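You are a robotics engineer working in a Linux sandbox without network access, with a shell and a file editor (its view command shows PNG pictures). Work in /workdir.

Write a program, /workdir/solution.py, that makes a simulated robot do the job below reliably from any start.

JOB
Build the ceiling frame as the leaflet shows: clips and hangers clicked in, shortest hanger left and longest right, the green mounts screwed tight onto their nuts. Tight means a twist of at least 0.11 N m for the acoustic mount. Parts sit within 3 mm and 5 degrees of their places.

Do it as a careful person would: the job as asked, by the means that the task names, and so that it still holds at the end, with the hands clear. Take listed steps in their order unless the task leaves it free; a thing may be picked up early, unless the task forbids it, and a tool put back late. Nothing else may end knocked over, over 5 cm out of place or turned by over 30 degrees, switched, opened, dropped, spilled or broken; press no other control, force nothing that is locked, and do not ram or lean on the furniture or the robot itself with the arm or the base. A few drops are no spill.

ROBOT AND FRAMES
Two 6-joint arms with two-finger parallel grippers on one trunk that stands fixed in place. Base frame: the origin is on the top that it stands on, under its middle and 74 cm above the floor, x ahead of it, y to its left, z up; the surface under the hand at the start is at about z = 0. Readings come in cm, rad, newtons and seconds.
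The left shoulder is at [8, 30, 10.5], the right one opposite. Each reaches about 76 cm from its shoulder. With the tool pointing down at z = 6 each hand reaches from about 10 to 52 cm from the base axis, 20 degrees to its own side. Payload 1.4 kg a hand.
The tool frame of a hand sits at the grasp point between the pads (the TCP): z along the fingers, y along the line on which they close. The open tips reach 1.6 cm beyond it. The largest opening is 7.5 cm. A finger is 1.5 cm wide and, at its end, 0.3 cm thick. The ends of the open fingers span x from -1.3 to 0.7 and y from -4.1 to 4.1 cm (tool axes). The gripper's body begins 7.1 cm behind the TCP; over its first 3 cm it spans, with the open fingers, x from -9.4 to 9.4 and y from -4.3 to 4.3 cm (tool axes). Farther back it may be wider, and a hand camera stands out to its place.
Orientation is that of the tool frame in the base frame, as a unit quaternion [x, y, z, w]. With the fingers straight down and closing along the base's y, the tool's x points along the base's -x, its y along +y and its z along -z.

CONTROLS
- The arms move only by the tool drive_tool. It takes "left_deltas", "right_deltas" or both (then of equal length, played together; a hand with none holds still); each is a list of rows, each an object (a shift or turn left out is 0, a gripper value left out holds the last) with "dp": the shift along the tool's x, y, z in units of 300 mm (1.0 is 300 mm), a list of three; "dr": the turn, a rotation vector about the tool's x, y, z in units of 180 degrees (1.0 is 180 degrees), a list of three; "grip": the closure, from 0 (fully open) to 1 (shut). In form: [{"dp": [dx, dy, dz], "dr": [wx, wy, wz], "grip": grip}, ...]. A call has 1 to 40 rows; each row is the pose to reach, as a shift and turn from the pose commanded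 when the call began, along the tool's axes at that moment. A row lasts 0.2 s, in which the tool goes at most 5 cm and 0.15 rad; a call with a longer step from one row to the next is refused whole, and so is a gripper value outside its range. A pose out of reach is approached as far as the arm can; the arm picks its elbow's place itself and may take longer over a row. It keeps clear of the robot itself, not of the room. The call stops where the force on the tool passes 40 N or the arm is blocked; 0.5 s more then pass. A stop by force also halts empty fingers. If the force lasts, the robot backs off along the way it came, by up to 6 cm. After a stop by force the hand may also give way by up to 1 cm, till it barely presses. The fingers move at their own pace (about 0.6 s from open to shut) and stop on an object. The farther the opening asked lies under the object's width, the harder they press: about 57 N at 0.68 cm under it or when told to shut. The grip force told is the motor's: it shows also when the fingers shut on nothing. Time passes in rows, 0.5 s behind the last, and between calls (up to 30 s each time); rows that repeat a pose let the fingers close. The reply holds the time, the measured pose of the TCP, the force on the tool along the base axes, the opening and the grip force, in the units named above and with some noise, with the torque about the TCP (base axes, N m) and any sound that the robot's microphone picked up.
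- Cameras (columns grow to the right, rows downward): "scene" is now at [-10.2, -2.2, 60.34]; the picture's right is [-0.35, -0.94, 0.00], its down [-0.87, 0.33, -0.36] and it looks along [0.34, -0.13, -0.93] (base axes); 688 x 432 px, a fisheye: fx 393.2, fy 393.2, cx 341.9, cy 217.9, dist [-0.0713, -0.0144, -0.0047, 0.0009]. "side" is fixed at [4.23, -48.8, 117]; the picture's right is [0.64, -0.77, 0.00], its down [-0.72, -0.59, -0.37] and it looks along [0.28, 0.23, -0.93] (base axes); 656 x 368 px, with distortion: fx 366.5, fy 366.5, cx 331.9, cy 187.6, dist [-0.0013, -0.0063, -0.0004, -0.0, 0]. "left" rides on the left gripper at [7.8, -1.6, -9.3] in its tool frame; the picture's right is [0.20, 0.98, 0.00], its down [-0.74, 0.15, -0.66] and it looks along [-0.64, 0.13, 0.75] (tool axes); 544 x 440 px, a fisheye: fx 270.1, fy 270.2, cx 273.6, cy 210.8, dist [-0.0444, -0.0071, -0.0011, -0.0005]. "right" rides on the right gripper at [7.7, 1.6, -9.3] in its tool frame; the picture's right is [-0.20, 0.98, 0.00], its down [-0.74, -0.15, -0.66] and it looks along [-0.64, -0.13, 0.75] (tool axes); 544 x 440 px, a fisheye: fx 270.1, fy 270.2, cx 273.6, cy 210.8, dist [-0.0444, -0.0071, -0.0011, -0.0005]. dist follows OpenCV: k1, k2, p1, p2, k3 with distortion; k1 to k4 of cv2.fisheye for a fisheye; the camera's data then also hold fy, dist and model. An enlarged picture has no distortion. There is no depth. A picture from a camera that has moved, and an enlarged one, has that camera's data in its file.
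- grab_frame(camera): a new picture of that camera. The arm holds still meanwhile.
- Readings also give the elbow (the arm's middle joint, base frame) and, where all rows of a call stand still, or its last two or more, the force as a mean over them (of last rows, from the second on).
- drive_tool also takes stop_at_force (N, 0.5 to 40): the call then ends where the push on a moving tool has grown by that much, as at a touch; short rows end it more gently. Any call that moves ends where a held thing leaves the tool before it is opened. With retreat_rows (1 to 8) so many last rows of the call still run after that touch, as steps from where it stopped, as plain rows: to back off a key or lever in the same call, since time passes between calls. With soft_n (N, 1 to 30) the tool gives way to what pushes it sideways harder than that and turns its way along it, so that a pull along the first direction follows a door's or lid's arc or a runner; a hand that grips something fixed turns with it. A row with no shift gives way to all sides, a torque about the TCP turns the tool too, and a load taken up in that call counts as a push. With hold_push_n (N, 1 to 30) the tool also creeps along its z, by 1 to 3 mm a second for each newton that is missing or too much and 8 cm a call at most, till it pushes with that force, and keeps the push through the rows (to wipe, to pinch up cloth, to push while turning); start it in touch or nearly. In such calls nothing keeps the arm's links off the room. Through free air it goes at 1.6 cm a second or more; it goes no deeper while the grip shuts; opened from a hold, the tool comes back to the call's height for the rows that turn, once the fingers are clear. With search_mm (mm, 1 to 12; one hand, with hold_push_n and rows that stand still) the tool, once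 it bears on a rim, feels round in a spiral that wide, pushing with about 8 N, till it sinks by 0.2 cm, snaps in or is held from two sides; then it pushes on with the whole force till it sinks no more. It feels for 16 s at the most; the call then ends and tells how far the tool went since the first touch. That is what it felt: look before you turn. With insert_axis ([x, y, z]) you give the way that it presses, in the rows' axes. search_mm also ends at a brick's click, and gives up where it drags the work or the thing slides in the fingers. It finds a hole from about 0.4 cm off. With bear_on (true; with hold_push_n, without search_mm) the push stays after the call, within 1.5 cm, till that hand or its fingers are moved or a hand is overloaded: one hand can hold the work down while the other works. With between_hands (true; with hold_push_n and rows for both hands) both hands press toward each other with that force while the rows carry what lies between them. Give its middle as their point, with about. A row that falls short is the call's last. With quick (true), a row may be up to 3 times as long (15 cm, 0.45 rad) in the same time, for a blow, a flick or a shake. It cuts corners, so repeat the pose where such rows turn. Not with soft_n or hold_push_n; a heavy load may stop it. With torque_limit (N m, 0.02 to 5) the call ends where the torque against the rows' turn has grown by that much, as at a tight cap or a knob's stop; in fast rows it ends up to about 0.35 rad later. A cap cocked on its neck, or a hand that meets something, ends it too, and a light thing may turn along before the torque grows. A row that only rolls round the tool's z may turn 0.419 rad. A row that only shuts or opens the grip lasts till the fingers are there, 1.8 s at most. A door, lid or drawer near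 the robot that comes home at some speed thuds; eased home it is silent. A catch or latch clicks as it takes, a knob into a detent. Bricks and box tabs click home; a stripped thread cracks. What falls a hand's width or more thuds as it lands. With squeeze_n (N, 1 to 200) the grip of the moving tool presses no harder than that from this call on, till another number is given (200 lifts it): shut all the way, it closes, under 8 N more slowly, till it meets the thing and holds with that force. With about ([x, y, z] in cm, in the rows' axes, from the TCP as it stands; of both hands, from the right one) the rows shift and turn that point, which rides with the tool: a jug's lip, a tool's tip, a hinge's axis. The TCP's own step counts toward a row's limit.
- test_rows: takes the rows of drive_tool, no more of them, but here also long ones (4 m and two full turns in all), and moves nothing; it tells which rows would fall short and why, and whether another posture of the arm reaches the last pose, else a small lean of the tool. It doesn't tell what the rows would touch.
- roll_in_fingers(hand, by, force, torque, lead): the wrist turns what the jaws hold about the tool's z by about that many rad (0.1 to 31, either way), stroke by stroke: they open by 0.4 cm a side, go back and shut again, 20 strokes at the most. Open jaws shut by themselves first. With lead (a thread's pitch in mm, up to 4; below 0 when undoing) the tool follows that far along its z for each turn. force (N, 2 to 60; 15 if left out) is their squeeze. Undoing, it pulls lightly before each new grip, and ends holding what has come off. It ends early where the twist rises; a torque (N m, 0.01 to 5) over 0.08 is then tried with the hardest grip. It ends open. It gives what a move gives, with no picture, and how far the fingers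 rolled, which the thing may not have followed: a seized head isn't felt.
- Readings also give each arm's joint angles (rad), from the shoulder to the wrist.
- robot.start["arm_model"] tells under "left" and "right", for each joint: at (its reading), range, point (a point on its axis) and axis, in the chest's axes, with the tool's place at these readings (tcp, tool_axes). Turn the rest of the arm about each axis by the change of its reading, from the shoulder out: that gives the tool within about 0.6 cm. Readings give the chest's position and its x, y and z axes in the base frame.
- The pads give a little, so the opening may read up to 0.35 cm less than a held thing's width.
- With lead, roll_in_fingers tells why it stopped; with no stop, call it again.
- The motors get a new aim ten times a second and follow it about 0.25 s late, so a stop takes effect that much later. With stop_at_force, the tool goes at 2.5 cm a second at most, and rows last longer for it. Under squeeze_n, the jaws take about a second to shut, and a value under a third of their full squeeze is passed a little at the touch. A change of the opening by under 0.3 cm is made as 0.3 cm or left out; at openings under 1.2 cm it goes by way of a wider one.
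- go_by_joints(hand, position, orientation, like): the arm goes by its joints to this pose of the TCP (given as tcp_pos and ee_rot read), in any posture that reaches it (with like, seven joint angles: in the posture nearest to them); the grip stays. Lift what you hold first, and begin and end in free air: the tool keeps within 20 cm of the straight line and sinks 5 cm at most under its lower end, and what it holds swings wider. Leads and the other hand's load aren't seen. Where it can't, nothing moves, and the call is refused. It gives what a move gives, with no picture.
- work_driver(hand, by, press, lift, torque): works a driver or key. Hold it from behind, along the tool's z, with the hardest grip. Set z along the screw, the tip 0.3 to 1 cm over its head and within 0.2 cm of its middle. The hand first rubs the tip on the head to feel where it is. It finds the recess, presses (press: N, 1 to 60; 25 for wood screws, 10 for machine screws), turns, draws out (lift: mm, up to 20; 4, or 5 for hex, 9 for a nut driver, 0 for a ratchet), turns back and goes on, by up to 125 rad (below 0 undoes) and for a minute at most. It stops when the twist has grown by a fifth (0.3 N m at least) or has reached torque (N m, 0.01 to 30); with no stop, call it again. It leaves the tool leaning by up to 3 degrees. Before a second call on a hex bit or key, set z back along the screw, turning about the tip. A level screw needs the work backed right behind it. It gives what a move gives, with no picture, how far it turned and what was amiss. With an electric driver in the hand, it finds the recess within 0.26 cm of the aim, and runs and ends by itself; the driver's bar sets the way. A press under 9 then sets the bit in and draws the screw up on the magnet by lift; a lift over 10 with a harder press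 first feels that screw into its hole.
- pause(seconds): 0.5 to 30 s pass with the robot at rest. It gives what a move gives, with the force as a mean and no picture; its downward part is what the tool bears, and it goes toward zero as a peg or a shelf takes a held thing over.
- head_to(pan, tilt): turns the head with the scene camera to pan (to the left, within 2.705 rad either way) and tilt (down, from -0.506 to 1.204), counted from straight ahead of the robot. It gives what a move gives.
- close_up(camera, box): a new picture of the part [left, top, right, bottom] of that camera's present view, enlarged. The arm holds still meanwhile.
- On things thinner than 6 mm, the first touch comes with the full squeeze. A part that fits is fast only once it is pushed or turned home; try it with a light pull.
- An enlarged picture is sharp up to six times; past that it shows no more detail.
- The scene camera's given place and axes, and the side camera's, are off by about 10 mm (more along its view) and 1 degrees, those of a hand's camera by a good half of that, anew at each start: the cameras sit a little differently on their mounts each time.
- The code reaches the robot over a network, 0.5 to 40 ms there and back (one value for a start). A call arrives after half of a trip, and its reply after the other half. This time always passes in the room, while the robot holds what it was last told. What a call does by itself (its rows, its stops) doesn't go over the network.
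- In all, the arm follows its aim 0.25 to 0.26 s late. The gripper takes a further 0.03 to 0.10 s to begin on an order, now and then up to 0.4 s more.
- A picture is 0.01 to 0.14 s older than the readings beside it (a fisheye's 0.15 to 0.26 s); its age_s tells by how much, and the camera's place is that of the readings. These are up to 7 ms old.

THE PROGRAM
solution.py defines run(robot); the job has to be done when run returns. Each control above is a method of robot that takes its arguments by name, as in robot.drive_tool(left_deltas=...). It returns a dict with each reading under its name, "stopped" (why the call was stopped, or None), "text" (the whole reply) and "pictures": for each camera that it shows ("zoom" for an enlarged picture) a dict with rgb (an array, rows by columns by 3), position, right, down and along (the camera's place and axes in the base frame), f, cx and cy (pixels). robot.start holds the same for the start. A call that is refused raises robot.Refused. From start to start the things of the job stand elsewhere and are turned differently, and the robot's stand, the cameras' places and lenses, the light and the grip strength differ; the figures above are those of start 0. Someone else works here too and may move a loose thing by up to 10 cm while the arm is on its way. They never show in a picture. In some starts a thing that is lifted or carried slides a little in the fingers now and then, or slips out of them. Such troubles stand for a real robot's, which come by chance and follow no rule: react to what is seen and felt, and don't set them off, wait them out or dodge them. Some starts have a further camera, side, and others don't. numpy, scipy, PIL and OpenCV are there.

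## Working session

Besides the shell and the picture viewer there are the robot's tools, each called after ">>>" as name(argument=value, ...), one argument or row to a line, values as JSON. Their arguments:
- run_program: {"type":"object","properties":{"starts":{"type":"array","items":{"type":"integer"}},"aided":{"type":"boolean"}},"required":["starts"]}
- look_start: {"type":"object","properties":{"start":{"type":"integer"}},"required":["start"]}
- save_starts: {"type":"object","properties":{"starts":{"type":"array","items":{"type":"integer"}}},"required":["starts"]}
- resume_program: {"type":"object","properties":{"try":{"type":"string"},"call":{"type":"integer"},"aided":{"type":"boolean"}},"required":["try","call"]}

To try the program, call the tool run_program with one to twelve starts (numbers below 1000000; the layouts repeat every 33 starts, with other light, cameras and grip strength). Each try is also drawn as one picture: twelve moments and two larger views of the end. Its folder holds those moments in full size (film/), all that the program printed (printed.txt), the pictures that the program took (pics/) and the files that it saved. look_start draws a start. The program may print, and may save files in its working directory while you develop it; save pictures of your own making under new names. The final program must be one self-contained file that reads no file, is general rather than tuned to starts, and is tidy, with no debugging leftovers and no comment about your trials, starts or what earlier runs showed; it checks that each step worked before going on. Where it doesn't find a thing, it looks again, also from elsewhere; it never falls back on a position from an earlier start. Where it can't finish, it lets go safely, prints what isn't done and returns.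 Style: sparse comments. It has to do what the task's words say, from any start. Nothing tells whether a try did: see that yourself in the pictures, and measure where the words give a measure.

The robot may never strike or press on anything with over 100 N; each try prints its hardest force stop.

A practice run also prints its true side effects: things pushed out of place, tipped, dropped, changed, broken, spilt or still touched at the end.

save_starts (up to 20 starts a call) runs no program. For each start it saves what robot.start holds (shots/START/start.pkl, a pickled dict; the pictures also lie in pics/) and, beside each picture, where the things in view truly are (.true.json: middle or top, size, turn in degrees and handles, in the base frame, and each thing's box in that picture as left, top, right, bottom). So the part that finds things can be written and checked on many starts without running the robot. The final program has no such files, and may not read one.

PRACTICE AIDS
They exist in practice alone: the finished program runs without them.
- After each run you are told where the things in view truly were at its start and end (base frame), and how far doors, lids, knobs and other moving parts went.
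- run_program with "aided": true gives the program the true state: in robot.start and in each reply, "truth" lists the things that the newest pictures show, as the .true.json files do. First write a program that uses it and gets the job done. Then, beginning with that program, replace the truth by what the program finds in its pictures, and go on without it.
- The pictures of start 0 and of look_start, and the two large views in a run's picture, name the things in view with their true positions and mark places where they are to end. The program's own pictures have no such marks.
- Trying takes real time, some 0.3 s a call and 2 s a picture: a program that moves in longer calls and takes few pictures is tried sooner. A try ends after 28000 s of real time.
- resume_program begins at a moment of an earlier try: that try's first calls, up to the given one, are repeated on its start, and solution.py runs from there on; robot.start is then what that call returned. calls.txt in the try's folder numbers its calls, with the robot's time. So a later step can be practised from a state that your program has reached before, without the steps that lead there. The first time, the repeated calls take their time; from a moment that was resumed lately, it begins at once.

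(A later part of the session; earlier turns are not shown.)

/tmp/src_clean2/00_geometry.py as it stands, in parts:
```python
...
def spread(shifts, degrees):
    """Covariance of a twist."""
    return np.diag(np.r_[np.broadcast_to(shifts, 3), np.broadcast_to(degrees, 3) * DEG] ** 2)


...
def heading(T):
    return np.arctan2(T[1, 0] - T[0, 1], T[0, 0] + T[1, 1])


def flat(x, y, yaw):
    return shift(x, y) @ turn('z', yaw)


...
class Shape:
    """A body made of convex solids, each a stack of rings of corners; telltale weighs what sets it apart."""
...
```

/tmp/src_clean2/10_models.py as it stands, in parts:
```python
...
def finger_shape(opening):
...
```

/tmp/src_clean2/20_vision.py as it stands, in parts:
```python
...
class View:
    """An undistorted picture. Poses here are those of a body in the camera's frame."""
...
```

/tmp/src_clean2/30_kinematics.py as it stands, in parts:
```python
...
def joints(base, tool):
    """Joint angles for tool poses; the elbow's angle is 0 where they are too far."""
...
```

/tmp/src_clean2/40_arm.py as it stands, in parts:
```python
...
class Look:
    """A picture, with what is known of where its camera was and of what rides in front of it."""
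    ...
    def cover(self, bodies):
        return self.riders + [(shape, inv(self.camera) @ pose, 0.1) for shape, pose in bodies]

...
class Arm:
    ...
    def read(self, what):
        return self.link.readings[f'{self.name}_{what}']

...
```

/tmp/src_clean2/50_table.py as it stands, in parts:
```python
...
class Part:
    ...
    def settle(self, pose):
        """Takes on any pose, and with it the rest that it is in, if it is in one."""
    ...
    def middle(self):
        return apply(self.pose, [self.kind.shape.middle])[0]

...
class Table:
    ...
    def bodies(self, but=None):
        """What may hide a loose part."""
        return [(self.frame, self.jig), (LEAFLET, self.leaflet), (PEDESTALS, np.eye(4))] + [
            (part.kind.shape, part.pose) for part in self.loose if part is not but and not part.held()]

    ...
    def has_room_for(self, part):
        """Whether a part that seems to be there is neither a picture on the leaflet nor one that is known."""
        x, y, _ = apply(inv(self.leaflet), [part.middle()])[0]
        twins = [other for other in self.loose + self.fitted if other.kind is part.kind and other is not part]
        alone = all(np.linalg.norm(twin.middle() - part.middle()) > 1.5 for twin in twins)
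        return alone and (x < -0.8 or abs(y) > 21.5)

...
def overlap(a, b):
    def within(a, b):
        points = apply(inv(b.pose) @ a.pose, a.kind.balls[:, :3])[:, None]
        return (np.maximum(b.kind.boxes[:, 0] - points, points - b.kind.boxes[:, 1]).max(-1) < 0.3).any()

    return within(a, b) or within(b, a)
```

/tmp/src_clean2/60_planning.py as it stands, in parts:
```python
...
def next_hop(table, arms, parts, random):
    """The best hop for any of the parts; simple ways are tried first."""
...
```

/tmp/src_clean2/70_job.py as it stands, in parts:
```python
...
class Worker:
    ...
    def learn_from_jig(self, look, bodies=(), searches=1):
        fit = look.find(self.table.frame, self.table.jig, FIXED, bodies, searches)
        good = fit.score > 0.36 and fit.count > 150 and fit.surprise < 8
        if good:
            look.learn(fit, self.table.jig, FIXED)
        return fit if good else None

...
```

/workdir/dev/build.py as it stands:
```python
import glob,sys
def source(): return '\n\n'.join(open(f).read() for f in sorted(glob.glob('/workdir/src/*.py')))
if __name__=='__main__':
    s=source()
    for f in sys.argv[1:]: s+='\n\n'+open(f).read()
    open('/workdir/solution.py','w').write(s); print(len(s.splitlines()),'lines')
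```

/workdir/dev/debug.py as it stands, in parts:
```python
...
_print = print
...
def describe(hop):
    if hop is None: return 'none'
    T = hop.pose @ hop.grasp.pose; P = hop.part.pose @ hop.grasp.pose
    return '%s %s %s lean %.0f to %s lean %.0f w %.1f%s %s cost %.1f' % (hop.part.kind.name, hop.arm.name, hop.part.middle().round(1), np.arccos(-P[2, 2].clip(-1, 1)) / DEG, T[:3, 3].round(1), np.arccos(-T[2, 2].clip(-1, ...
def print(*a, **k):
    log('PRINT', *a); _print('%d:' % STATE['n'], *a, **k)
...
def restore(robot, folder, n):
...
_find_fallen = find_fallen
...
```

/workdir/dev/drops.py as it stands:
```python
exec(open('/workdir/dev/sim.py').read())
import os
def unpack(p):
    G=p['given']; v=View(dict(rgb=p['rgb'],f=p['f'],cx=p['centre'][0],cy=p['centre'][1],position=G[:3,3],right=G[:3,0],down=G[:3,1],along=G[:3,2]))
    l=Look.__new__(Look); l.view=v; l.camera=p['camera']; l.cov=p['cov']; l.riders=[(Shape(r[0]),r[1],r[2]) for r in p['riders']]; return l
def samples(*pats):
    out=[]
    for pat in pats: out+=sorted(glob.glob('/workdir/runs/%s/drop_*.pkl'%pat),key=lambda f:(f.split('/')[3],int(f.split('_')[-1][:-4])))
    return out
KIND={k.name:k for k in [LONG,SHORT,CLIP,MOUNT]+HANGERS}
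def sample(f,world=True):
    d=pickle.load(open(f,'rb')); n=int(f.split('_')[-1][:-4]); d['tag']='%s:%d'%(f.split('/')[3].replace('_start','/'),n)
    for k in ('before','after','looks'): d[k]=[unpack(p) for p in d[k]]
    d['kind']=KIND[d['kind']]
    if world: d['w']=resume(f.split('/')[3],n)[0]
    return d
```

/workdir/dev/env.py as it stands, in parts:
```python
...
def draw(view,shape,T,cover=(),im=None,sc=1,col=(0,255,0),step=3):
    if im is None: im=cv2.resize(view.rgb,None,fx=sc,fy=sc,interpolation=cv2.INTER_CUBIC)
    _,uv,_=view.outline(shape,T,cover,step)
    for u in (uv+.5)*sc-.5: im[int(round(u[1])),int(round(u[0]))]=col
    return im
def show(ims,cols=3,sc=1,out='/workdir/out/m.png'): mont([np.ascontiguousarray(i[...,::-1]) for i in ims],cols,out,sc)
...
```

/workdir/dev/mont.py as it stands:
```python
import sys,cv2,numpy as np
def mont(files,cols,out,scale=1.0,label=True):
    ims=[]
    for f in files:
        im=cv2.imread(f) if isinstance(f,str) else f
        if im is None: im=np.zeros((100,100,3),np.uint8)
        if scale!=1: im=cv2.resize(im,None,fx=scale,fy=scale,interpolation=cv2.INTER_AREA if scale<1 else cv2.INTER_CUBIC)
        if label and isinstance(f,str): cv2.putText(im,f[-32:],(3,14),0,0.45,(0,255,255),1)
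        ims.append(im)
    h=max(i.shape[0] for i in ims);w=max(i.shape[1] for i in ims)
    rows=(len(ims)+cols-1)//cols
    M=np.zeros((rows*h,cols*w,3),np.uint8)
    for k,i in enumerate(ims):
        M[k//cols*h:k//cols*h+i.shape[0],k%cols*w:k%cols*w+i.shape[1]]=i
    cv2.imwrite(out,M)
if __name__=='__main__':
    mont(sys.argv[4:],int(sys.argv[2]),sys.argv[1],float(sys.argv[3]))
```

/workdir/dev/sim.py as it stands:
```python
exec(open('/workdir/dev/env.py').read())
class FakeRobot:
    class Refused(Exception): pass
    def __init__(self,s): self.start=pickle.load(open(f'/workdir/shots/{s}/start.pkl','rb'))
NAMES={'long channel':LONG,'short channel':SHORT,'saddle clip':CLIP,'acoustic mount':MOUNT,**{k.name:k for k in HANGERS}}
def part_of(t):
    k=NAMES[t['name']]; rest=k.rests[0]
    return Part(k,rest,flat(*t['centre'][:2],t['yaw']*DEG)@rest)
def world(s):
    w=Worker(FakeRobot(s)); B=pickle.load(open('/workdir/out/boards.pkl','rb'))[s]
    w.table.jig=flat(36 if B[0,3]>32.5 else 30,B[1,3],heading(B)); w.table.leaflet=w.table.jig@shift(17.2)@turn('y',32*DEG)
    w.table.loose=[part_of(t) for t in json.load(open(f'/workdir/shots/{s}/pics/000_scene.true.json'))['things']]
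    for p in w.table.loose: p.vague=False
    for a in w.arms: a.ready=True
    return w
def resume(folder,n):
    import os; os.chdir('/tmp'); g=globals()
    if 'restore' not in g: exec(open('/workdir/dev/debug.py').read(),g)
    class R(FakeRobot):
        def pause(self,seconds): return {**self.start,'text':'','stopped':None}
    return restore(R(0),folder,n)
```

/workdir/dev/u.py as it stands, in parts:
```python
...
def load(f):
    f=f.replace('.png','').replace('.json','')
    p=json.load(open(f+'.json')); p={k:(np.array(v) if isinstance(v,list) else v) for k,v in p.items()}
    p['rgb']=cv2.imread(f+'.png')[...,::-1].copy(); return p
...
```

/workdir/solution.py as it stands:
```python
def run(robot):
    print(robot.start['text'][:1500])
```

```bash
cd /workdir; python3 dev/build.py; cmp solution.py /tmp/solution_clean2.py && echo restored; sed -n 1260,1402p solution.py; cat dev/env.py; cat dev/t_exam.py
```

```text
2225 lines
restored
        edges = np.clip(view.steepness() - 0.15, 0, 0.3) * view.beside(look.cover(bodies), 13)
        u, v = view.pixels(apply(inv(look.camera), self.cells[seen])).astype(int).T
        self.clutter[seen] = np.fmin(self.clutter[seen], cv2.GaussianBlur(edges, (0, 0), 22)[v, u])

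    def strays(self, table):
        """The spot, if any, at which all pictures so far show something that is not known; each is given once."""
        clutter = np.nan_to_num(self.clutter) * (table.obstacles().distance(self.cells) > 2.5)
        best = clutter.argmax()
        if clutter[best] < 0.008:
            return []
        self.clutter[self.nearness[best] > 0.7] = 0
        return [self.cells[best]]


def recognise(look, part, bodies, far, leniency=0.0):
    """Fits the part and those like it, and makes it the one whose telltale edges show best."""
    guesses = [(part.kind, part.rest, part.pose)]
    for kind in part.kind.family:
        if kind is not part.kind:
            rest, pose = None, part.pose
            if part.rest is not None:
                rest = kind.all_rests[[r is part.rest for r in part.kind.all_rests].index(True)]
                pose = part.pose @ inv(part.rest) @ rest
                pose[:2, 3] = part.pose[:2, 3]
            guesses += [(kind, rest, pose @ shift(x)) for x in ((3.5, -3.5) if kind in CHANNELS else (0,))]
    fits = [look.find(kind.shape, pose, part.doubt(far, 7 * far), bodies, 2) for kind, _, pose in guesses]
    least = part.kind.least - leniency
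    good = [min(fit.score, fit.plain) > least for fit in fits]
    best = np.argmax([fit.proof + 3 * (fit is fits[0]) for fit in fits] + 999 * np.array(good))
    fit = fits[best]
    if good[best] and fit.count > 80 and fit.proof > 2:
        part.kind, part.rest, _ = guesses[best]
        part.lay(fit.world)
        return fit


def score_of(entry):
    return entry[0]


def best_first(found):
    return [part for score, part in sorted(found, key=score_of, reverse=True) if score > 0.28]


def spot_parts(look, table, kinds, bodies, every_way, around=None):
    """Likely parts on the table in a picture."""
    size = look.view.rgb.shape[0]
    seen = look.view.on_plane(look.camera, np.array(list(itertools.product((0, size), (0, size)))), 0)
    if around is not None:
        seen = around[:2] + np.array([[-28], [28]])
    low = np.maximum(seen.min(0), (-8, table.jig[1, 3] - 66))
    high = np.minimum(seen.max(0), table.jig[:2, 3] + (40, 66))
    if (high - low).min() < 20:
        return []
    look.view.blank(look.cover(bodies))
    scan = Scan(look.view, look.camera, (low[0], high[0], low[1], high[1]))
    found = []
    for kind in kinds:
        for rest in kind.all_rests if every_way or kind in HANGERS else kind.rests:
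            shape = Shape(kind.shape.placed(rest))
            upright = rest[2, 2] ** 2 > 0.9
            yaws = np.arange(0, 2 * np.pi / (len(kind.alike) if upright else 1), 0.4 / shape.radius)
            spots = [spot for _, spot in scan.best(shape, yaws, 30) if table.on_top(spot[:3, 3])]
            for spot in spots[:8 if kind is CLIP else 5]:
                part = Part(kind, rest, spot @ rest)
                if look.sees(apply(part.pose, kind.shape.starts), bodies).mean() > 0.6:
                    fit = look.find(kind.shape, part.pose, part.doubt(0.3, 30 / shape.radius), bodies, kind in CHANNELS)
                    part.lay(fit.world)
                    found.append((min(fit.score, fit.plain + 0.05), part))
    return best_first(found)


def changed_spots(before, after, table, part, cover):
    """Points, the likeliest first, at which the table has changed between two pictures by the head."""
    view = after.view
    change = view.novelty(before.view) * view.beside(after.cover(cover))
    size = part.kind.shape.radius * view.f / 140
    change = cv2.GaussianBlur(change.astype('f4'), (0, 0), size)
    v, u = np.nonzero((change >= cv2.dilate(change, np.ones((2 * int(size) + 9,) * 2))) & (change > 0.002))
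    low, high = (np.c_[view.on_plane(after.camera, np.c_[u, v], z), np.full(len(u), z)] for z in (1.5, 4))
    on_jig = (np.abs(apply(inv(table.jig), high)[:, :2]) < (14.5, 18)).all(1)
    spots = np.where(on_jig[:, None], high, low)
    chance = change[v, u] / (1 + (np.linalg.norm((spots - part.middle())[:, :2], axis=1) / 30) ** 2)
    return [spots[i] for i in np.argsort(-chance) if on_jig[i] or table.on_top(low[i])]


def grid(*ranges):
    return np.array(list(itertools.product(*(np.arange(low, high + 0.01, 0.4) for low, high in ranges))))


def sunk(shape, pose, bodies):
    """How deep a shape would reach into the table or into bodies."""
    points = apply(pose, np.linspace(shape.starts, shape.ends, 4, endpoint=False).reshape(-1, 3))
    depths = [-other.distance(apply(inv(place), points)).min() for other, place in bodies]
    return max(-0.4 - points[:, 2].min(), *depths)


def support(looks, shape, pose, bodies):
    """Fits a shape in several pictures; returns the share of its edges that they bear out, and its pose."""
    for _ in range(2):
        doubt, fits = spread(0.3, 15 / shape.radius), []
        for look in looks:
            fits.append(look.find(shape, pose, doubt, bodies, 0))
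            pose, doubt = fits[-1].world, look.doubt_after(fits[-1], doubt)
    shown, whole = (np.concatenate([fit.score * look.view.hits(shape, fit.pose, look.cover(cover))
                                    for look, fit in zip(looks, fits)]) for cover in (bodies, ()))
    return shown.sum() / (max(len(shown), 0.8 * len(whole)) + 40) - max(sunk(shape, pose, bodies) - 0.4, 0), pose


def find_fallen(looks, kind, around, bodies, random):
    """How well several pictures, the closest first, bear out a part that lies any way up near a point; its pose."""
    for look in looks:
        look.view.blank(look.riders)
        look.view.drop_grain()
        for shape, pose in bodies:
            look.view.disregard(shape, inv(look.camera) @ pose)
    shape, seeds, climbed = kind.detailed, [], []
    slider = Slider(looks, shape, around)
    wide, close = grid((-4, 4), (-4, 4), (0.8 - around[2], 3.2)), grid(*[(-0.8, 0.8)] * 3)
    green = np.mean([look.greenness(around + wide, bodies) for look in looks], 0) * (kind is MOUNT)
    wide = wide[green >= 0.4 * green.max()]
    for rest in kind.all_rests * int(250 * shape.radius / len(kind.all_rests)):
        pose = turn('z', random.uniform(0, 2 * np.pi)) @ rest @ kind.jolt(random, random.uniform(0, 3.5))
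        seeds.append(slider.best(shift(*around - apply(pose, [shape.middle])[0]) @ pose, wide, False))
    for _, pose in sorted(seeds, key=score_of, reverse=True)[:40]:
        best = slider.best(pose, close, True)
        for far in np.geomspace(0.6, 0.15, 20):
            best = max(best, slider.best(best[1] @ kind.jolt(random, far), close, True), key=score_of)
        climbed.append((best[0] * (1 - max(sunk(shape, best[1], bodies) - 0.6, 0)), best[1]))
    poses = [pose for _, pose in sorted(climbed, key=score_of, reverse=True)[:12]]
    score, pose = max((support(looks, shape, pose, bodies) for pose in poses), key=score_of)
    return score * (0.75 + min(2.5 * green.max(), 0.75) if kind is MOUNT else 1), pose


def overlap(a, b):
    def within(a, b):
        points = apply(inv(b.pose) @ a.pose, a.kind.balls[:, :3])[:, None]
        return (np.maximum(b.kind.boxes[:, 0] - points, points - b.kind.boxes[:, 1]).max(-1) < 0.3).any()

    return within(a, b) or within(b, a)


# ---------------------------------------------------------------- planning
import sys,json,glob,pickle,time; sys.path.insert(0,'/workdir/dev')
for _f in sorted(glob.glob('/workdir/src/*.py')): exec(compile(open(_f).read(),_f,'exec'))
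from u import load,pin,save
from mont import mont
np.set_printoptions(precision=2,suppress=True,linewidth=170)
def draw(view,shape,T,cover=(),im=None,sc=1,col=(0,255,0),step=3):
    if im is None: im=cv2.resize(view.rgb,None,fx=sc,fy=sc,interpolation=cv2.INTER_CUBIC)
    _,uv,_=view.outline(shape,T,cover,step)
    for u in (uv+.5)*sc-.5: im[int(round(u[1])),int(round(u[0]))]=col
    return im
def show(ims,cols=3,sc=1,out='/workdir/out/m.png'): mont([np.ascontiguousarray(i[...,::-1]) for i in ims],cols,out,sc)
def deg(x): return np.r_[x[:3],x[3:]/DEG]
# t_exam.py run:n,n,... [redo]  draws saved (or recomputed) results of examine
exec(open('/workdir/dev/drops.py').read())
ims=[]; redo=len(sys.argv)>2
for spec in sys.argv[1].split():
  run,ns=spec.split(':')
  for n in ns.split(','):
    d=sample('/workdir/runs/%s/drop_%s.pkl'%(run,n)); w=d['w']; kind=d['kind']; View.locate=_locate
    looks=d['looks'][:3]; t=time.time(); around=d['around'] if 'around' in d else d['spot']+(-1.6,.8,0)
    sc,pose=_find_fallen(looks,kind,around,w.table.bodies(),np.random.default_rng(0)) if redo else (d['score'],d['pose'])
    mid=apply(inv(w.table.jig)@pose,[kind.shape.middle])[0]
    print(kind.name,'t %.0f'%(time.time()-t),'score %.2f'%sc,'at',mid.round(1),'tilt %.0f'%(np.arccos(pose[2,2].clip(-1,1))/DEG),'was %.2f'%d.get('score',0))
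    for l in looks:
        im=draw(l.view,kind.detailed,inv(l.camera)@pose,l.cover(w.table.bodies()),step=2)
        if redo and sys.argv[2]=='e':
            uv=l.view.edge_pixels()[0]; im[uv[:,1],uv[:,0]]=(255,0,0)
        ims.append(cv2.resize(im,(520,520) if len(sys.argv[1].split(','))<3 else (270,270),interpolation=cv2.INTER_AREA))
show(ims,3 if len(sys.argv[1].split(','))<3 else 6,1)
```

```bash
cd /workdir; sed -n 200,385p solution.py
```

```text
# ---------------------------------------------------------------- the things

SIDES = (1, -1)
ROWS = (10.5, 0.0, -10.5)
COLUMNS = (7.2, -7.2)
UPRIGHT, DOWN = np.eye(4), turn('y', np.pi)


def jig_shape():
    def block(x0, x1, y0, y1, top):
        return np.array([rectangle(x0, x1, y0, y1, 1.2), rectangle(x0, x1, y0, y1, top - 0.3),
                         rectangle(x0, x1, y0, y1, top, 0.3)])

    def pocket(end, top):
        return Shape([block(end, end + 1.34, -3.71, 3.71, top)]
                     + [block(end - 1.26, end, 2.41 * s, 3.71 * s, top) for s in SIDES])

    solids = [box(-13.5, 13.5, -17, 17, 0, 1.2)]
    for s in SIDES:
        for y in ROWS:
            solids += pocket(11.56, 4.1).placed(flat(0, y, (1 - s) * np.pi / 2))
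        for x in COLUMNS:
            solids += pocket(15.06, 2.3).placed(flat(x, 0, s * np.pi / 2))
        solids += [cylinder(0.37, 1.2, 1.22, 16) + [12.3 * s, 15.8 * t, 0] for t in SIDES]
    return Shape(solids)


def channel_shape(length, tabs):
    a = length / 2
    solids = [box(-a, a, -2.35, 2.35, 0, 0.08)]
    for s in SIDES:
        solids += [box(-a, a, 2.27 * s, 2.35 * s, 0.08, 1.72), box(-a, a, 1.75 * s, 2.35 * s, 1.72, 1.8)]
        if tabs:
            solids.append(np.array([rectangle(x * s, 1.68 * s, -1.2, 1.2, z)
                                    for x, z in ((1.35, 0.08), (1.35, 0.45), (1.6, 0.75))]))
    return Shape(solids, lambda x, y, z: (np.abs(x) > a - 0.01) | (np.abs(y) < 1.3))


def clip_shape(ribs):
    solids = [box(-2.7, 2.7, -2.11, 2.11, 2.84, 3.07), cylinder(0.36, 3.07, 3.09, 16)]
    solids += [box(-2.23, 2.23, 1.14 * s, 1.52 * s, 3.07, 3.12) for s in SIDES if ribs]
    for s in SIDES:
        solids.append(box(2.45 * s, 2.7 * s, -2.11, 2.11, 1.19, 2.84))
        solids.append(np.array([rectangle(2.45 * s, 2.7 * s, -y, y, z, inset)
                                for y, z, inset in ((1.47, 0, 0.1), (1.7, 0.4, 0), (1.7, 1.19, 0))]))
    return Shape(solids)


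def hanger_shape(length):
    return Shape([np.array([rectangle(-1.3, 1.3, -1.7, 1.7, 0, 0.36), rectangle(-1.3, 1.3, -1.7, 1.7, 0.4)]),
                  box(-1.3, 1.3, 1.46, 1.7, 0.4, 2.82), box(-1.3, 1.3, -1.46, -1.7, 0.4, 2.82),
                  box(-1.3, 1.3, -1.7, 1.7, 2.82, 3.08), cylinder(0.575, 3.08, 3.58, 6),
                  cylinder(0.575, length - 1.57, length - 1.07, 6),
                  np.array([circle(0.27, 3.58), circle(0.27, length - 0.12), circle(0.19, length)])],
                 lambda x, y, z: (z > 4) * (1 + ((z > length - 0.13) | (np.hypot(x, y) > 0.4))))


def mount_shape():
    return Shape([cylinder(1.58, 0, 0.3), cylinder(1.45, 0.3, 2.6), cylinder(1.9, 2.6, 2.9),
                  cylinder(0.38, 2.9, 2.92, 16)])


def finger_shape(opening):
    def ring(z, thick, side):
        u = (1.6 - z) / 6.4
        back, inner = -0.7 - 5.8 * u, -0.05 + 0.36 * u
        corners = ((0.6, inner), (back, inner), (back, (inner + thick) / 2), (0.6, thick))
        return [(x, side * (opening / 2 + y), z) for x, y in corners]

    levels = ((1.6, 0.27), (-1.02, 0.736), (-4.8, 2.33))
    return Shape([np.array([ring(*a, s), ring(*b, s)]) for s in SIDES for a, b in zip(levels, levels[1:])])


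def hand_balls(opening, side):
    """The gripper and its camera as balls (x, y, z, radius) in the tool frame."""
    finger = [(0.45, 1.45, 0.16), (-0.6, 1.45, 0.16), (0.35, 0.4, 0.27), (-1.55, 0.4, 0.25), (0.25, -1, 0.4),
              (-1.3, -1, 0.35), (-2.7, -1, 0.3), (-0.2, -2.8, 0.8), (-2.2, -2.8, 0.65), (-4.1, -2.8, 0.5),
              (-0.5, -4.4, 1.15), (-2.8, -4.3, 1.05), (-5, -4.3, 1.0)]
    finger += [(x, -6, 1.45) for x in (-0.6, -3.1, -5.6, -8.1)]
    return np.array([(x, s * (opening / 2 + r), z, r) for x, z, r in finger for s in SIDES]
                    + [(x, y, -8.6, 2.0) for x in (-4.4, -1.2, -7.6) for y in (-3.2, 0, 3.2)]
                    + [(-4.4, 0, -12, 3.6), (3.5, -0.8 * side, -12.5, 1.6), (8.4, -1.7 * side, -9.8, 2.3)])


class Grasp:
    """A tool pose in a part's frame. A final one serves to fit the part, a rough one only to shift it."""

    def __init__(self, pose, width, final, price):
        self.pose, self.width, self.final, self.price = pose, width, final, price
        self.rough = price >= 2


def pinches(point, width, headings, leans, depth, final=(), price=0.0, cants=(0,), tilt=UPRIGHT):
    """Grasps with the middle of the fingertips depth past point; a positive lean lowers the camera."""
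    return [Grasp(shift(*point) @ inv(tilt) @ turn('z', h * DEG) @ turn('x', cant * DEG) @ turn('y', -lean * DEG)
                  @ DOWN @ shift(z=depth - 1.6), width, lean in final, price + abs(cant) / 20)
            for h in headings for lean in leans for cant in cants]


class Kind:
    """A sort of part. Its odd rests and grasps are for when it has fallen; least is the score of a true sighting."""

    def __init__(self, name, shape, least, entry, symmetry, tilts, grasps, spans, odd_tilts=(), odd_grasps=(),
                 boxes=None):
        self.name, self.shape, self.least, self.entry, self.spans = name, shape, least, entry, spans
        self.alike = turn('z', np.arange(symmetry) * 2 * np.pi / symmetry)
        self.rests = [self.rest(tilt) for tilt in tilts]
        self.all_rests = self.rests + [self.rest(tilt) for tilt in odd_tilts]
        self.grasps, self.all_grasps = grasps, grasps + list(odd_grasps)
        self.boxes = np.array(boxes or [(shape.low, shape.high)], float)
        self.family, self.detailed = [self], shape
        balls = []
        for low, high in self.boxes:
            r = min((high - low).min() / 2, 1.0)
            grid = [np.linspace(a + r, b - r, int(np.ceil((b - a - 2 * r) / 2.5)) + 1) for a, b in zip(low, high)]
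            balls += [(*p, r) for p in itertools.product(*grid)]
        self.balls = np.array(balls)

    def rest(self, tilt):
        """The pose in which the part, turned so, lies on the table with its middle over the origin."""
        middle = apply(tilt, [self.shape.middle])[0]
        return shift(-middle[0], -middle[1], -apply(tilt, self.shape.starts)[:, 2].min()) @ tilt

    def jolt(self, random, far):
        """A random turn about the part's middle that moves its ends by about far."""
        half = self.shape.high - self.shape.middle
        angles = np.minimum(far / np.sqrt(half @ half - half ** 2), 0.45) * random.normal(size=3)
        return shift(*self.shape.middle) @ twist(np.r_[0, 0, 0, angles]) @ shift(*-self.shape.middle)


def channel_kind(name, length):
    grasps = []
    for lean, s in itertools.product(range(-24, 41, 8), SIDES):
        height, way = 0.7 + 0.6 * abs(np.sin(lean * DEG)), ([90 - 90 * s], [lean], 0)
        for x in (0, 3, -3, 6, -6):
            grasps += pinches((x - 0.9 * s, 0, height), 4.7, *way, final=[lean], price=abs(x) / 4)
        for x, y in itertools.product((3.5, -3.5), (2.05, -2.05)):
            grasps += pinches((x - 0.9 * s, y, height + 0.1), 0.6, *way, price=2)
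    spans = [(shift(x, 0, 1.1), 4.7) for x in range(-9, 10, 3)]
    return Kind(name, channel_shape(length, length < 25), 0.42, 1.1, 2, [UPRIGHT], grasps, spans)


def clip_kind():
    grasps = pinches((0, 0, 2.1), 5.4, (90, 270), range(-36, 55, 6), 0.5, final=range(-30, 43))
    grasps += pinches((0, 0, 2.95), 4.2, (0, 180), range(-36, 61, 6), 0.7)
    grasps += pinches((0, 0, 2.4), 5.4, (70, 90, 110, 250, 270, 290), (40, 46, 52), 0.5, price=2, cants=CANTS)
    odd = pinches((0, 0, 1.8), 5.4, (90, 270), range(60, 320, 8), 0.5, price=0.3)
    for s in SIDES:
        odd += pinches((2.57 * s, 0, 1.7), 4.2, (0, 180), range(0, 360, 8), 0.5, price=0.5)
    spans = [(shift(0, y, z) @ turn('z', np.pi / 2), 5.4) for y in (-1.2, 0, 1.2) for z in (1.2, 2.3)]
    spans += [(shift(x, 0, z), 4.2) for x, z in ((0, 2.95), (1.5, 2.95), (2.57, 2.6), (2.57, 1.6))]
    return Kind('clip', clip_shape(False), 0.44, 2.9, 2, [UPRIGHT], grasps, spans,
                [DOWN, turn('x', np.pi / 2), turn('y', np.pi / 2)], odd)


def hanger_kind(name, length, droop, hold, width):
    lying, on_wall = turn('y', (90 + droop) * DEG), turn('y', (90 + 1.45 * droop) * DEG) @ turn('z', np.pi / 2)
    grasps = pinches((0, 0, length - 1.3), 1.0, (0, 180), range(-30, 43, 6), 0.6, final=range(-30, 43))
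    grasps += pinches((0, 0, hold), width, (0, 180), range(52, 141, 8), 0.4)
    grasps += pinches((-0.4, 0, 1.8), 3.4, (0, 180), range(-24, 49, 8), 0.4, price=2, tilt=lying)
    grasps += pinches((-0.9, 0, 1.6), 4.0, [h for h in range(0, 360, 30) if h % 180], range(16, 49, 8), 0.4,
                      price=3, tilt=lying)
    odd = pinches((0, 0, hold), width, (60, 90, 120, 240, 270, 300), range(4, 141, 8), 0.4, price=0.3)
    odd += pinches((0, 0, 1.7), 3.4, (0, 180), range(48, 313, 12), 0.4, price=0.6)
    odd += pinches((0, 0, 2.9), 2.6, (90, 270), [*range(48, 133, 12), *range(228, 313, 12)], 0.4, price=0.6)
    boxes = [((-1.3, -1.7, 0), (1.3, 1.7, 3.1)), ((-0.5, -0.5, 3.1), (0.5, 0.5, length))]
    spans = [(shift(z=z), 3.4) for z in (1, 2.2)] + [(shift(z=z) @ turn('z', np.pi / 2), 2.6) for z in (0.3, 2.9)]
    spans += [(shift(z=z) @ turn('z', a * DEG), 0.6) for z in (4.6, length - 2.5) for a in range(0, 180, 45)]
    return Kind(name, hanger_shape(length), 0.34, 1.75, 2, [lying, UPRIGHT], grasps, spans, [on_wall], odd, boxes)


def mount_kind():
    grasps = pinches((0, 0, 2.75), 3.8, range(0, 360, 15), range(0, 57, 8), 0.8, final=range(25))
    grasps += pinches((0, 0, 2.5), 3.8, range(0, 360, 8), (46, 52), 0.7, price=2, cants=CANTS)
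    odd = pinches((0, 0, 2.75), 3.8, (0, 180), [*range(64, 137, 8), *range(-136, -23, 8)], 0.6, price=0.3)
    odd += pinches((0, 0, 0.15), 3.16, range(0, 360, 15), range(-180, -123, 8), 0.6, price=0.3)
    odd += pinches((0, 0, 0.15), 3.16, range(0, 360, 15), (132, 140, 148), 0.6, price=0.3)
    spans = [(shift(z=z), width) for z, width in ((0.15, 3.16), (1.4, 2.9), (2.75, 3.8))]
    spans += [(shift(0.7, 0, 1.45) @ turn('x', np.pi / 2), 2.9)]
    return Kind('mount', mount_shape(), 0.42, 1.0, 24, [UPRIGHT], grasps, spans, [DOWN, turn('y', 83 * DEG)], odd)


CANTS = (0, 20, -20)
CHANNELS = LONG, SHORT = channel_kind('long channel', 30), channel_kind('short channel', 23)
CLIP, MOUNT = clip_kind(), mount_kind()
HANGERS = [hanger_kind('short hanger', 7.5, 0, 6.2, 1.0), hanger_kind('medium hanger', 9.5, 0, 8.2, 1.0),
```

```bash
cd /workdir; cat dev/drops.py | head -30; grep -n "class View" -A14 solution.py; cat > dev/t_555.py <<'E'
import os; os.chdir('/tmp')
exec(open('/workdir/dev/env.py').read()); exec(open('/workdir/dev/debug.py').read()); View.locate=_locate
class R: Refused=Exception; start=pickle.load(open('/workdir/shots/0/start.pkl','rb'))
def world(): return restore(R,'058_start555',125)[0]
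def view_of(n):
    p='/workdir/runs/057_start555/pics/%d_zoom'%n; d=json.load(open(p+'.json')); d['rgb']=cv2.imread(p+'.png')[...,::-1].copy(); return View(d)
def look_of(w,n,arm=None):
    v=view_of(n)
    if arm is None: return Look(v,w.head.calibration,v.given)
    riders=[(finger_shape(7.5),inv(arm.eye()),0.08),(Shape([box(-9.4,1,-6,6,-9,-6.3)]),inv(arm.eye()),0)]
    return Look(v,arm.calibration,joints(arm.base,v.given@inv(arm.mount)),riders)
if __name__=='__main__':
  ims=[]
  for pics,spot in (((165,168,170),(48,-48.5,1.5)),((165,168,170),(36.5,-39.4,1.5)),((204,206,209),(36.5,-39.4,1.5)),((204,206,209),(42.4,-47.7,1.5))):
    w=world(); t=w.table; a,b=sorted([p for p in t.loose if p.kind is LONG],key=lambda p:-p.middle()[1]); t.loose.remove(a)
    if pics[0]>200: t.loose.remove(b)
    looks=[look_of(w,pics[0])]+[look_of(w,n,w.arms[1]) for n in pics[1:]]
    for l in looks:
        if fit:=w.learn_from_jig(l): l.camera,l.cov=t.jig@inv(fit.pose),spread(.06,.1)
    sc,pose=_find_fallen(looks[::-1],LONG,np.array(spot),t.bodies(),np.random.default_rng(0))
    a.settle(pose)
    _print(pics,spot,'score %.2f'%sc,a.middle(),'yaw %.0f tilt %.0f'%(heading(pose)/DEG,np.arccos(pose[2,2])/DEG),'rest',a.rest is not None,'room',t.has_room_for(a),'overlap',overlap(a,b))
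    ims+=[cv2.resize(draw(l.view,LONG.shape,inv(l.camera)@pose,l.cover(t.bodies()),step=2),(400,400),interpolation=cv2.INTER_AREA) for l in looks]
  show(ims,3,1)
E
python3 dev/t_555.py
```

```text
exec(open('/workdir/dev/sim.py').read())
import os
def unpack(p):
    G=p['given']; v=View(dict(rgb=p['rgb'],f=p['f'],cx=p['centre'][0],cy=p['centre'][1],position=G[:3,3],right=G[:3,0],down=G[:3,1],along=G[:3,2]))
    l=Look.__new__(Look); l.view=v; l.camera=p['camera']; l.cov=p['cov']; l.riders=[(Shape(r[0]),r[1],r[2]) for r in p['riders']]; return l
def samples(*pats):
    out=[]
    for pat in pats: out+=sorted(glob.glob('/workdir/runs/%s/drop_*.pkl'%pat),key=lambda f:(f.split('/')[3],int(f.split('_')[-1][:-4])))
    return out
KIND={k.name:k for k in [LONG,SHORT,CLIP,MOUNT]+HANGERS}
def sample(f,world=True):
    d=pickle.load(open(f,'rb')); n=int(f.split('_')[-1][:-4]); d['tag']='%s:%d'%(f.split('/')[3].replace('_start','/'),n)
    for k in ('before','after','looks'): d[k]=[unpack(p) for p in d[k]]
    d['kind']=KIND[d['kind']]
    if world: d['w']=resume(f.split('/')[3],n)[0]
    return d
411:class View:
412-    """An undistorted picture. Poses here are those of a body in the camera's frame."""
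413-
414-    def __init__(self, picture):
415-        self.rgb = picture['rgb']
416-        self.f = picture['f']
417-        self.centre = np.array([picture['cx'], picture['cy']])
418-        self.given = camera_pose(picture)
419-        self.log = cv2.GaussianBlur(np.log(self.rgb.astype('f4') + 25), (0, 0), 0.8)
420-        self.edges = self.field = None
421-
422-    def pixels(self, Q):
423-        return Q[..., :2] / np.maximum(Q[..., 2:], 0.1) * self.f + self.centre
424-
425-    def inside(self, uv, margin=3):
(165, 168, 170) (48, -48.5, 1.5) score 0.49 [ 48.5  -48.62   0.9 ] yaw -1 tilt 0 rest True room True overlap True
(165, 168, 170) (36.5, -39.4, 1.5) score 0.50 [ 36.44 -39.38   0.9 ] yaw 2 tilt 0 rest True room True overlap False
(204, 206, 209) (36.5, -39.4, 1.5) score 0.57 [ 37.63 -39.24   0.9 ] yaw -178 tilt 1 rest True room True overlap False
(204, 206, 209) (42.4, -47.7, 1.5) score 0.28 [ 37.16 -39.01   2.3 ] yaw 2 tilt 28 rest False room True overlap False
```

View /workdir/out/m.png

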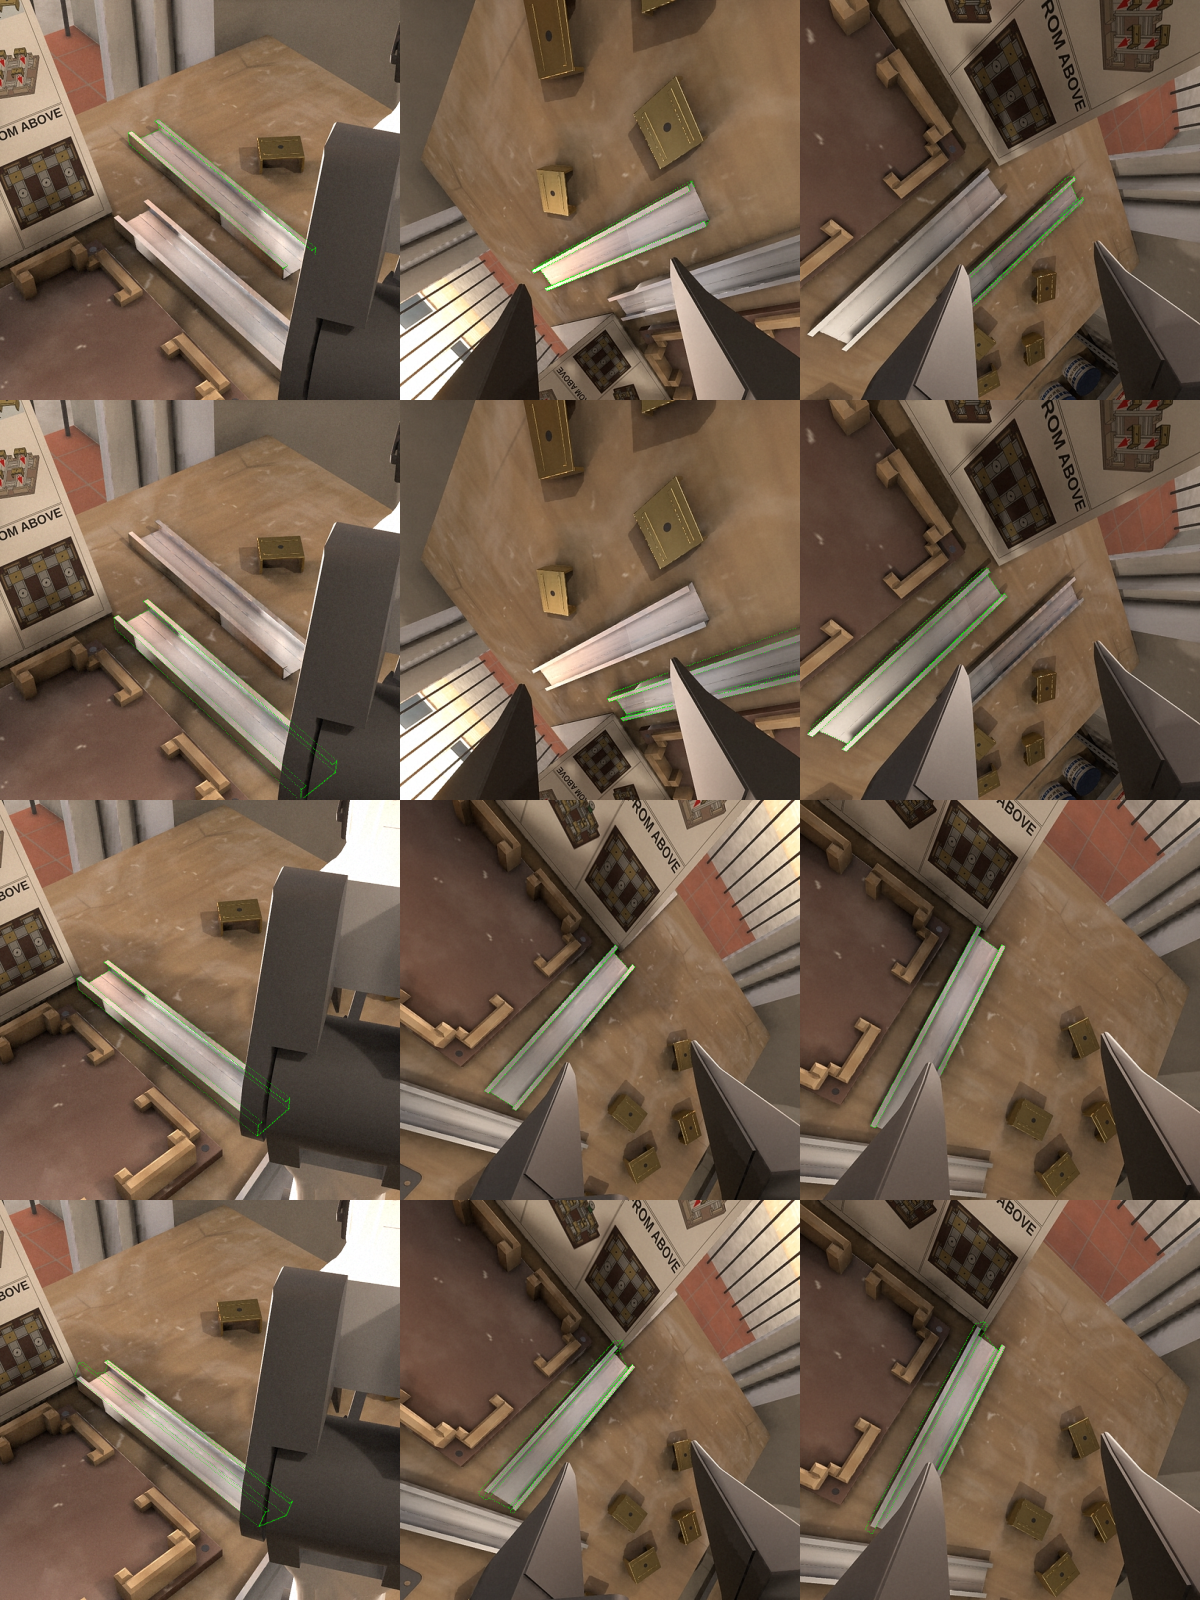

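```bash
cd /workdir; cat > dev/t_555b.py <<'E'
__name__='x'
exec(open('/workdir/dev/t_555.py').read())
def setup(pa,pb):
    w=world(); t=w.table; a,b=sorted([p for p in t.loose if p.kind is LONG],key=lambda p:-p.middle()[1])
    for p,(x,y,h,vague) in ((a,pa),(b,pb)): p.pose=flat(x,y,h*DEG)@p.rest; p.vague=vague
    return w,t,a,b
w,t,a,b=setup((48.5,-48.6,-1,False),(42.4,-47.7,179,False))
_print('state1',describe(next_hop(t,w.arms,[a,b],w.random)))
for pa in ((37.6,-39.2,2,False),(37.6,-39.2,-178,False)):
  w,t,a,b=setup(pa,(18.4,-40.3,-75,True))
  for k in range(8):
    hop=next_hop(t,w.arms,[a,b],w.random); _print('state2',describe(hop))
    if hop is None: break
    hop.arm.failed.append(hop.part.pose@hop.grasp.pose)
E
python3 dev/t_555b.py; python3 - <<'E'
import json,numpy as np
np.set_printoptions(precision=2,suppress=True)
for n in (173,175,179,182,198,206,209,212,214,217,220,234,242):
    d=json.load(open('/workdir/runs/057_start555/pics/%d_zoom.json'%n)); print(n,d['position'],np.array(d['along']),np.array(d['right']))
E
```

```text
state1 long channel right [ 42.4 -47.7   0.9] lean 0 to [ 29.6 -17.4   3.5] lean 0 w 4.7 PLACE cost 2.8
state2 long channel right [ 37.6 -39.2   0.9] lean 0 to [ 29.6 -17.4   3.5] lean 0 w 4.7 PLACE cost 2.7
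state2 long channel right [ 37.6 -39.2   0.9] lean 16 to [ 29.6 -17.8   3.6] lean 16 w 4.7 PLACE cost 3.0
state2 long channel right [ 18.4 -40.3   0.9] lean 0 to [ 29.6 -17.4   3.5] lean 0 w 4.7 PLACE cost 3.3
state2 long channel right [ 37.6 -39.2   0.9] lean 0 to [ 29.6 -17.4   3.5] lean 0 w 4.7 PLACE cost 4.7
state2 long channel right [ 37.6 -39.2   0.9] lean 16 to [ 29.6 -17.8   3.6] lean 16 w 4.7 PLACE cost 5.0
state2 long channel right [ 18.4 -40.3   0.9] lean 16 to [ 29.6 -17.8   3.6] lean 16 w 4.7 PLACE cost 5.0
state2 long channel right [ 18.4 -40.3   0.9] lean 0 to [ 29.6 -17.4   3.5] lean 0 w 4.7 PLACE cost 5.3
state2 long channel right [ 37.6 -39.2   0.9] lean 32 to [ 38.4 -44.5   2.4] lean 32 w 4.7 spot cost 6.3
state2 long channel right [ 37.6 -39.2   0.9] lean 0 to [ 29.6 -17.4   3.5] lean 0 w 4.7 PLACE cost 2.7
state2 long channel right [ 37.6 -39.2   0.9] lean 16 to [ 29.6 -17.8   3.6] lean 16 w 4.7 PLACE cost 3.0
state2 long channel right [ 18.4 -40.3   0.9] lean 0 to [ 29.6 -17.4   3.5] lean 0 w 4.7 PLACE cost 3.3
state2 long channel right [ 37.6 -39.2   0.9] lean 0 to [ 29.6 -17.4   3.5] lean 0 w 4.7 PLACE cost 4.7
state2 long channel right [ 37.6 -39.2   0.9] lean 16 to [ 29.6 -17.8   3.6] lean 16 w 4.7 PLACE cost 5.0
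state2 long channel right [ 18.4 -40.3   0.9] lean 16 to [ 29.6 -17.8   3.6] lean 16 w 4.7 PLACE cost 5.0
state2 long channel right [ 18.4 -40.3   0.9] lean 0 to [ 29.6 -17.4   3.5] lean 0 w 4.7 PLACE cost 5.3
state2 long channel right [ 37.6 -39.2   0.9] lean 32 to [ 39.1 -44.2   2.4] lean 32 w 4.7 spot cost 6.3
173 [35.76, -47.26, 9.65] [ 0.95 -0.14 -0.29] [0.19 0.97 0.15]
175 [36.63, -47.66, 7.88] [ 0.95 -0.14 -0.29] [0.18 0.97 0.15]
179 [37.66, -47.47, 9.18] [ 0.94 -0.13 -0.31] [0.18 0.97 0.14]
182 [17.02, -30.22, 8.92] [ 0.13 -0.94 -0.31] [0.99 0.09 0.13]
198 [32.65, -46.32, 15.86] [ 0.64 -0.14 -0.75] [0.24 0.97 0.03]
206 [27.21, -41.03, 35.35] [ 0.27 -0.3  -0.91] [ 0.57 -0.71  0.41]
209 [26.59, -37.42, 41.03] [ 0.22 -0.31 -0.92] [ 0.43 -0.82  0.38]
212 [28.12, -44.64, 12.46] [ 0.92 -0.05 -0.4 ] [0.4  0.07 0.91]
214 [29.96, -43.3, 11.13] [ 0.9   0.01 -0.43] [0.43 0.04 0.9 ]
217 [26.08, -28.17, 9.29] [ 0.54 -0.81 -0.22] [ 0.26  0.41 -0.88]
220 [19.66, -29.6, 11.28] [ 0.6  -0.79 -0.12] [ 0.23  0.32 -0.92]
234 [30.7, -33.7, 15.11] [-0.79 -0.6  -0.07] [ 0.13 -0.28  0.95]
242 [6.63, -36.71, 19.58] [ 0.89 -0.32 -0.33] [-0.28  0.2  -0.94]
```

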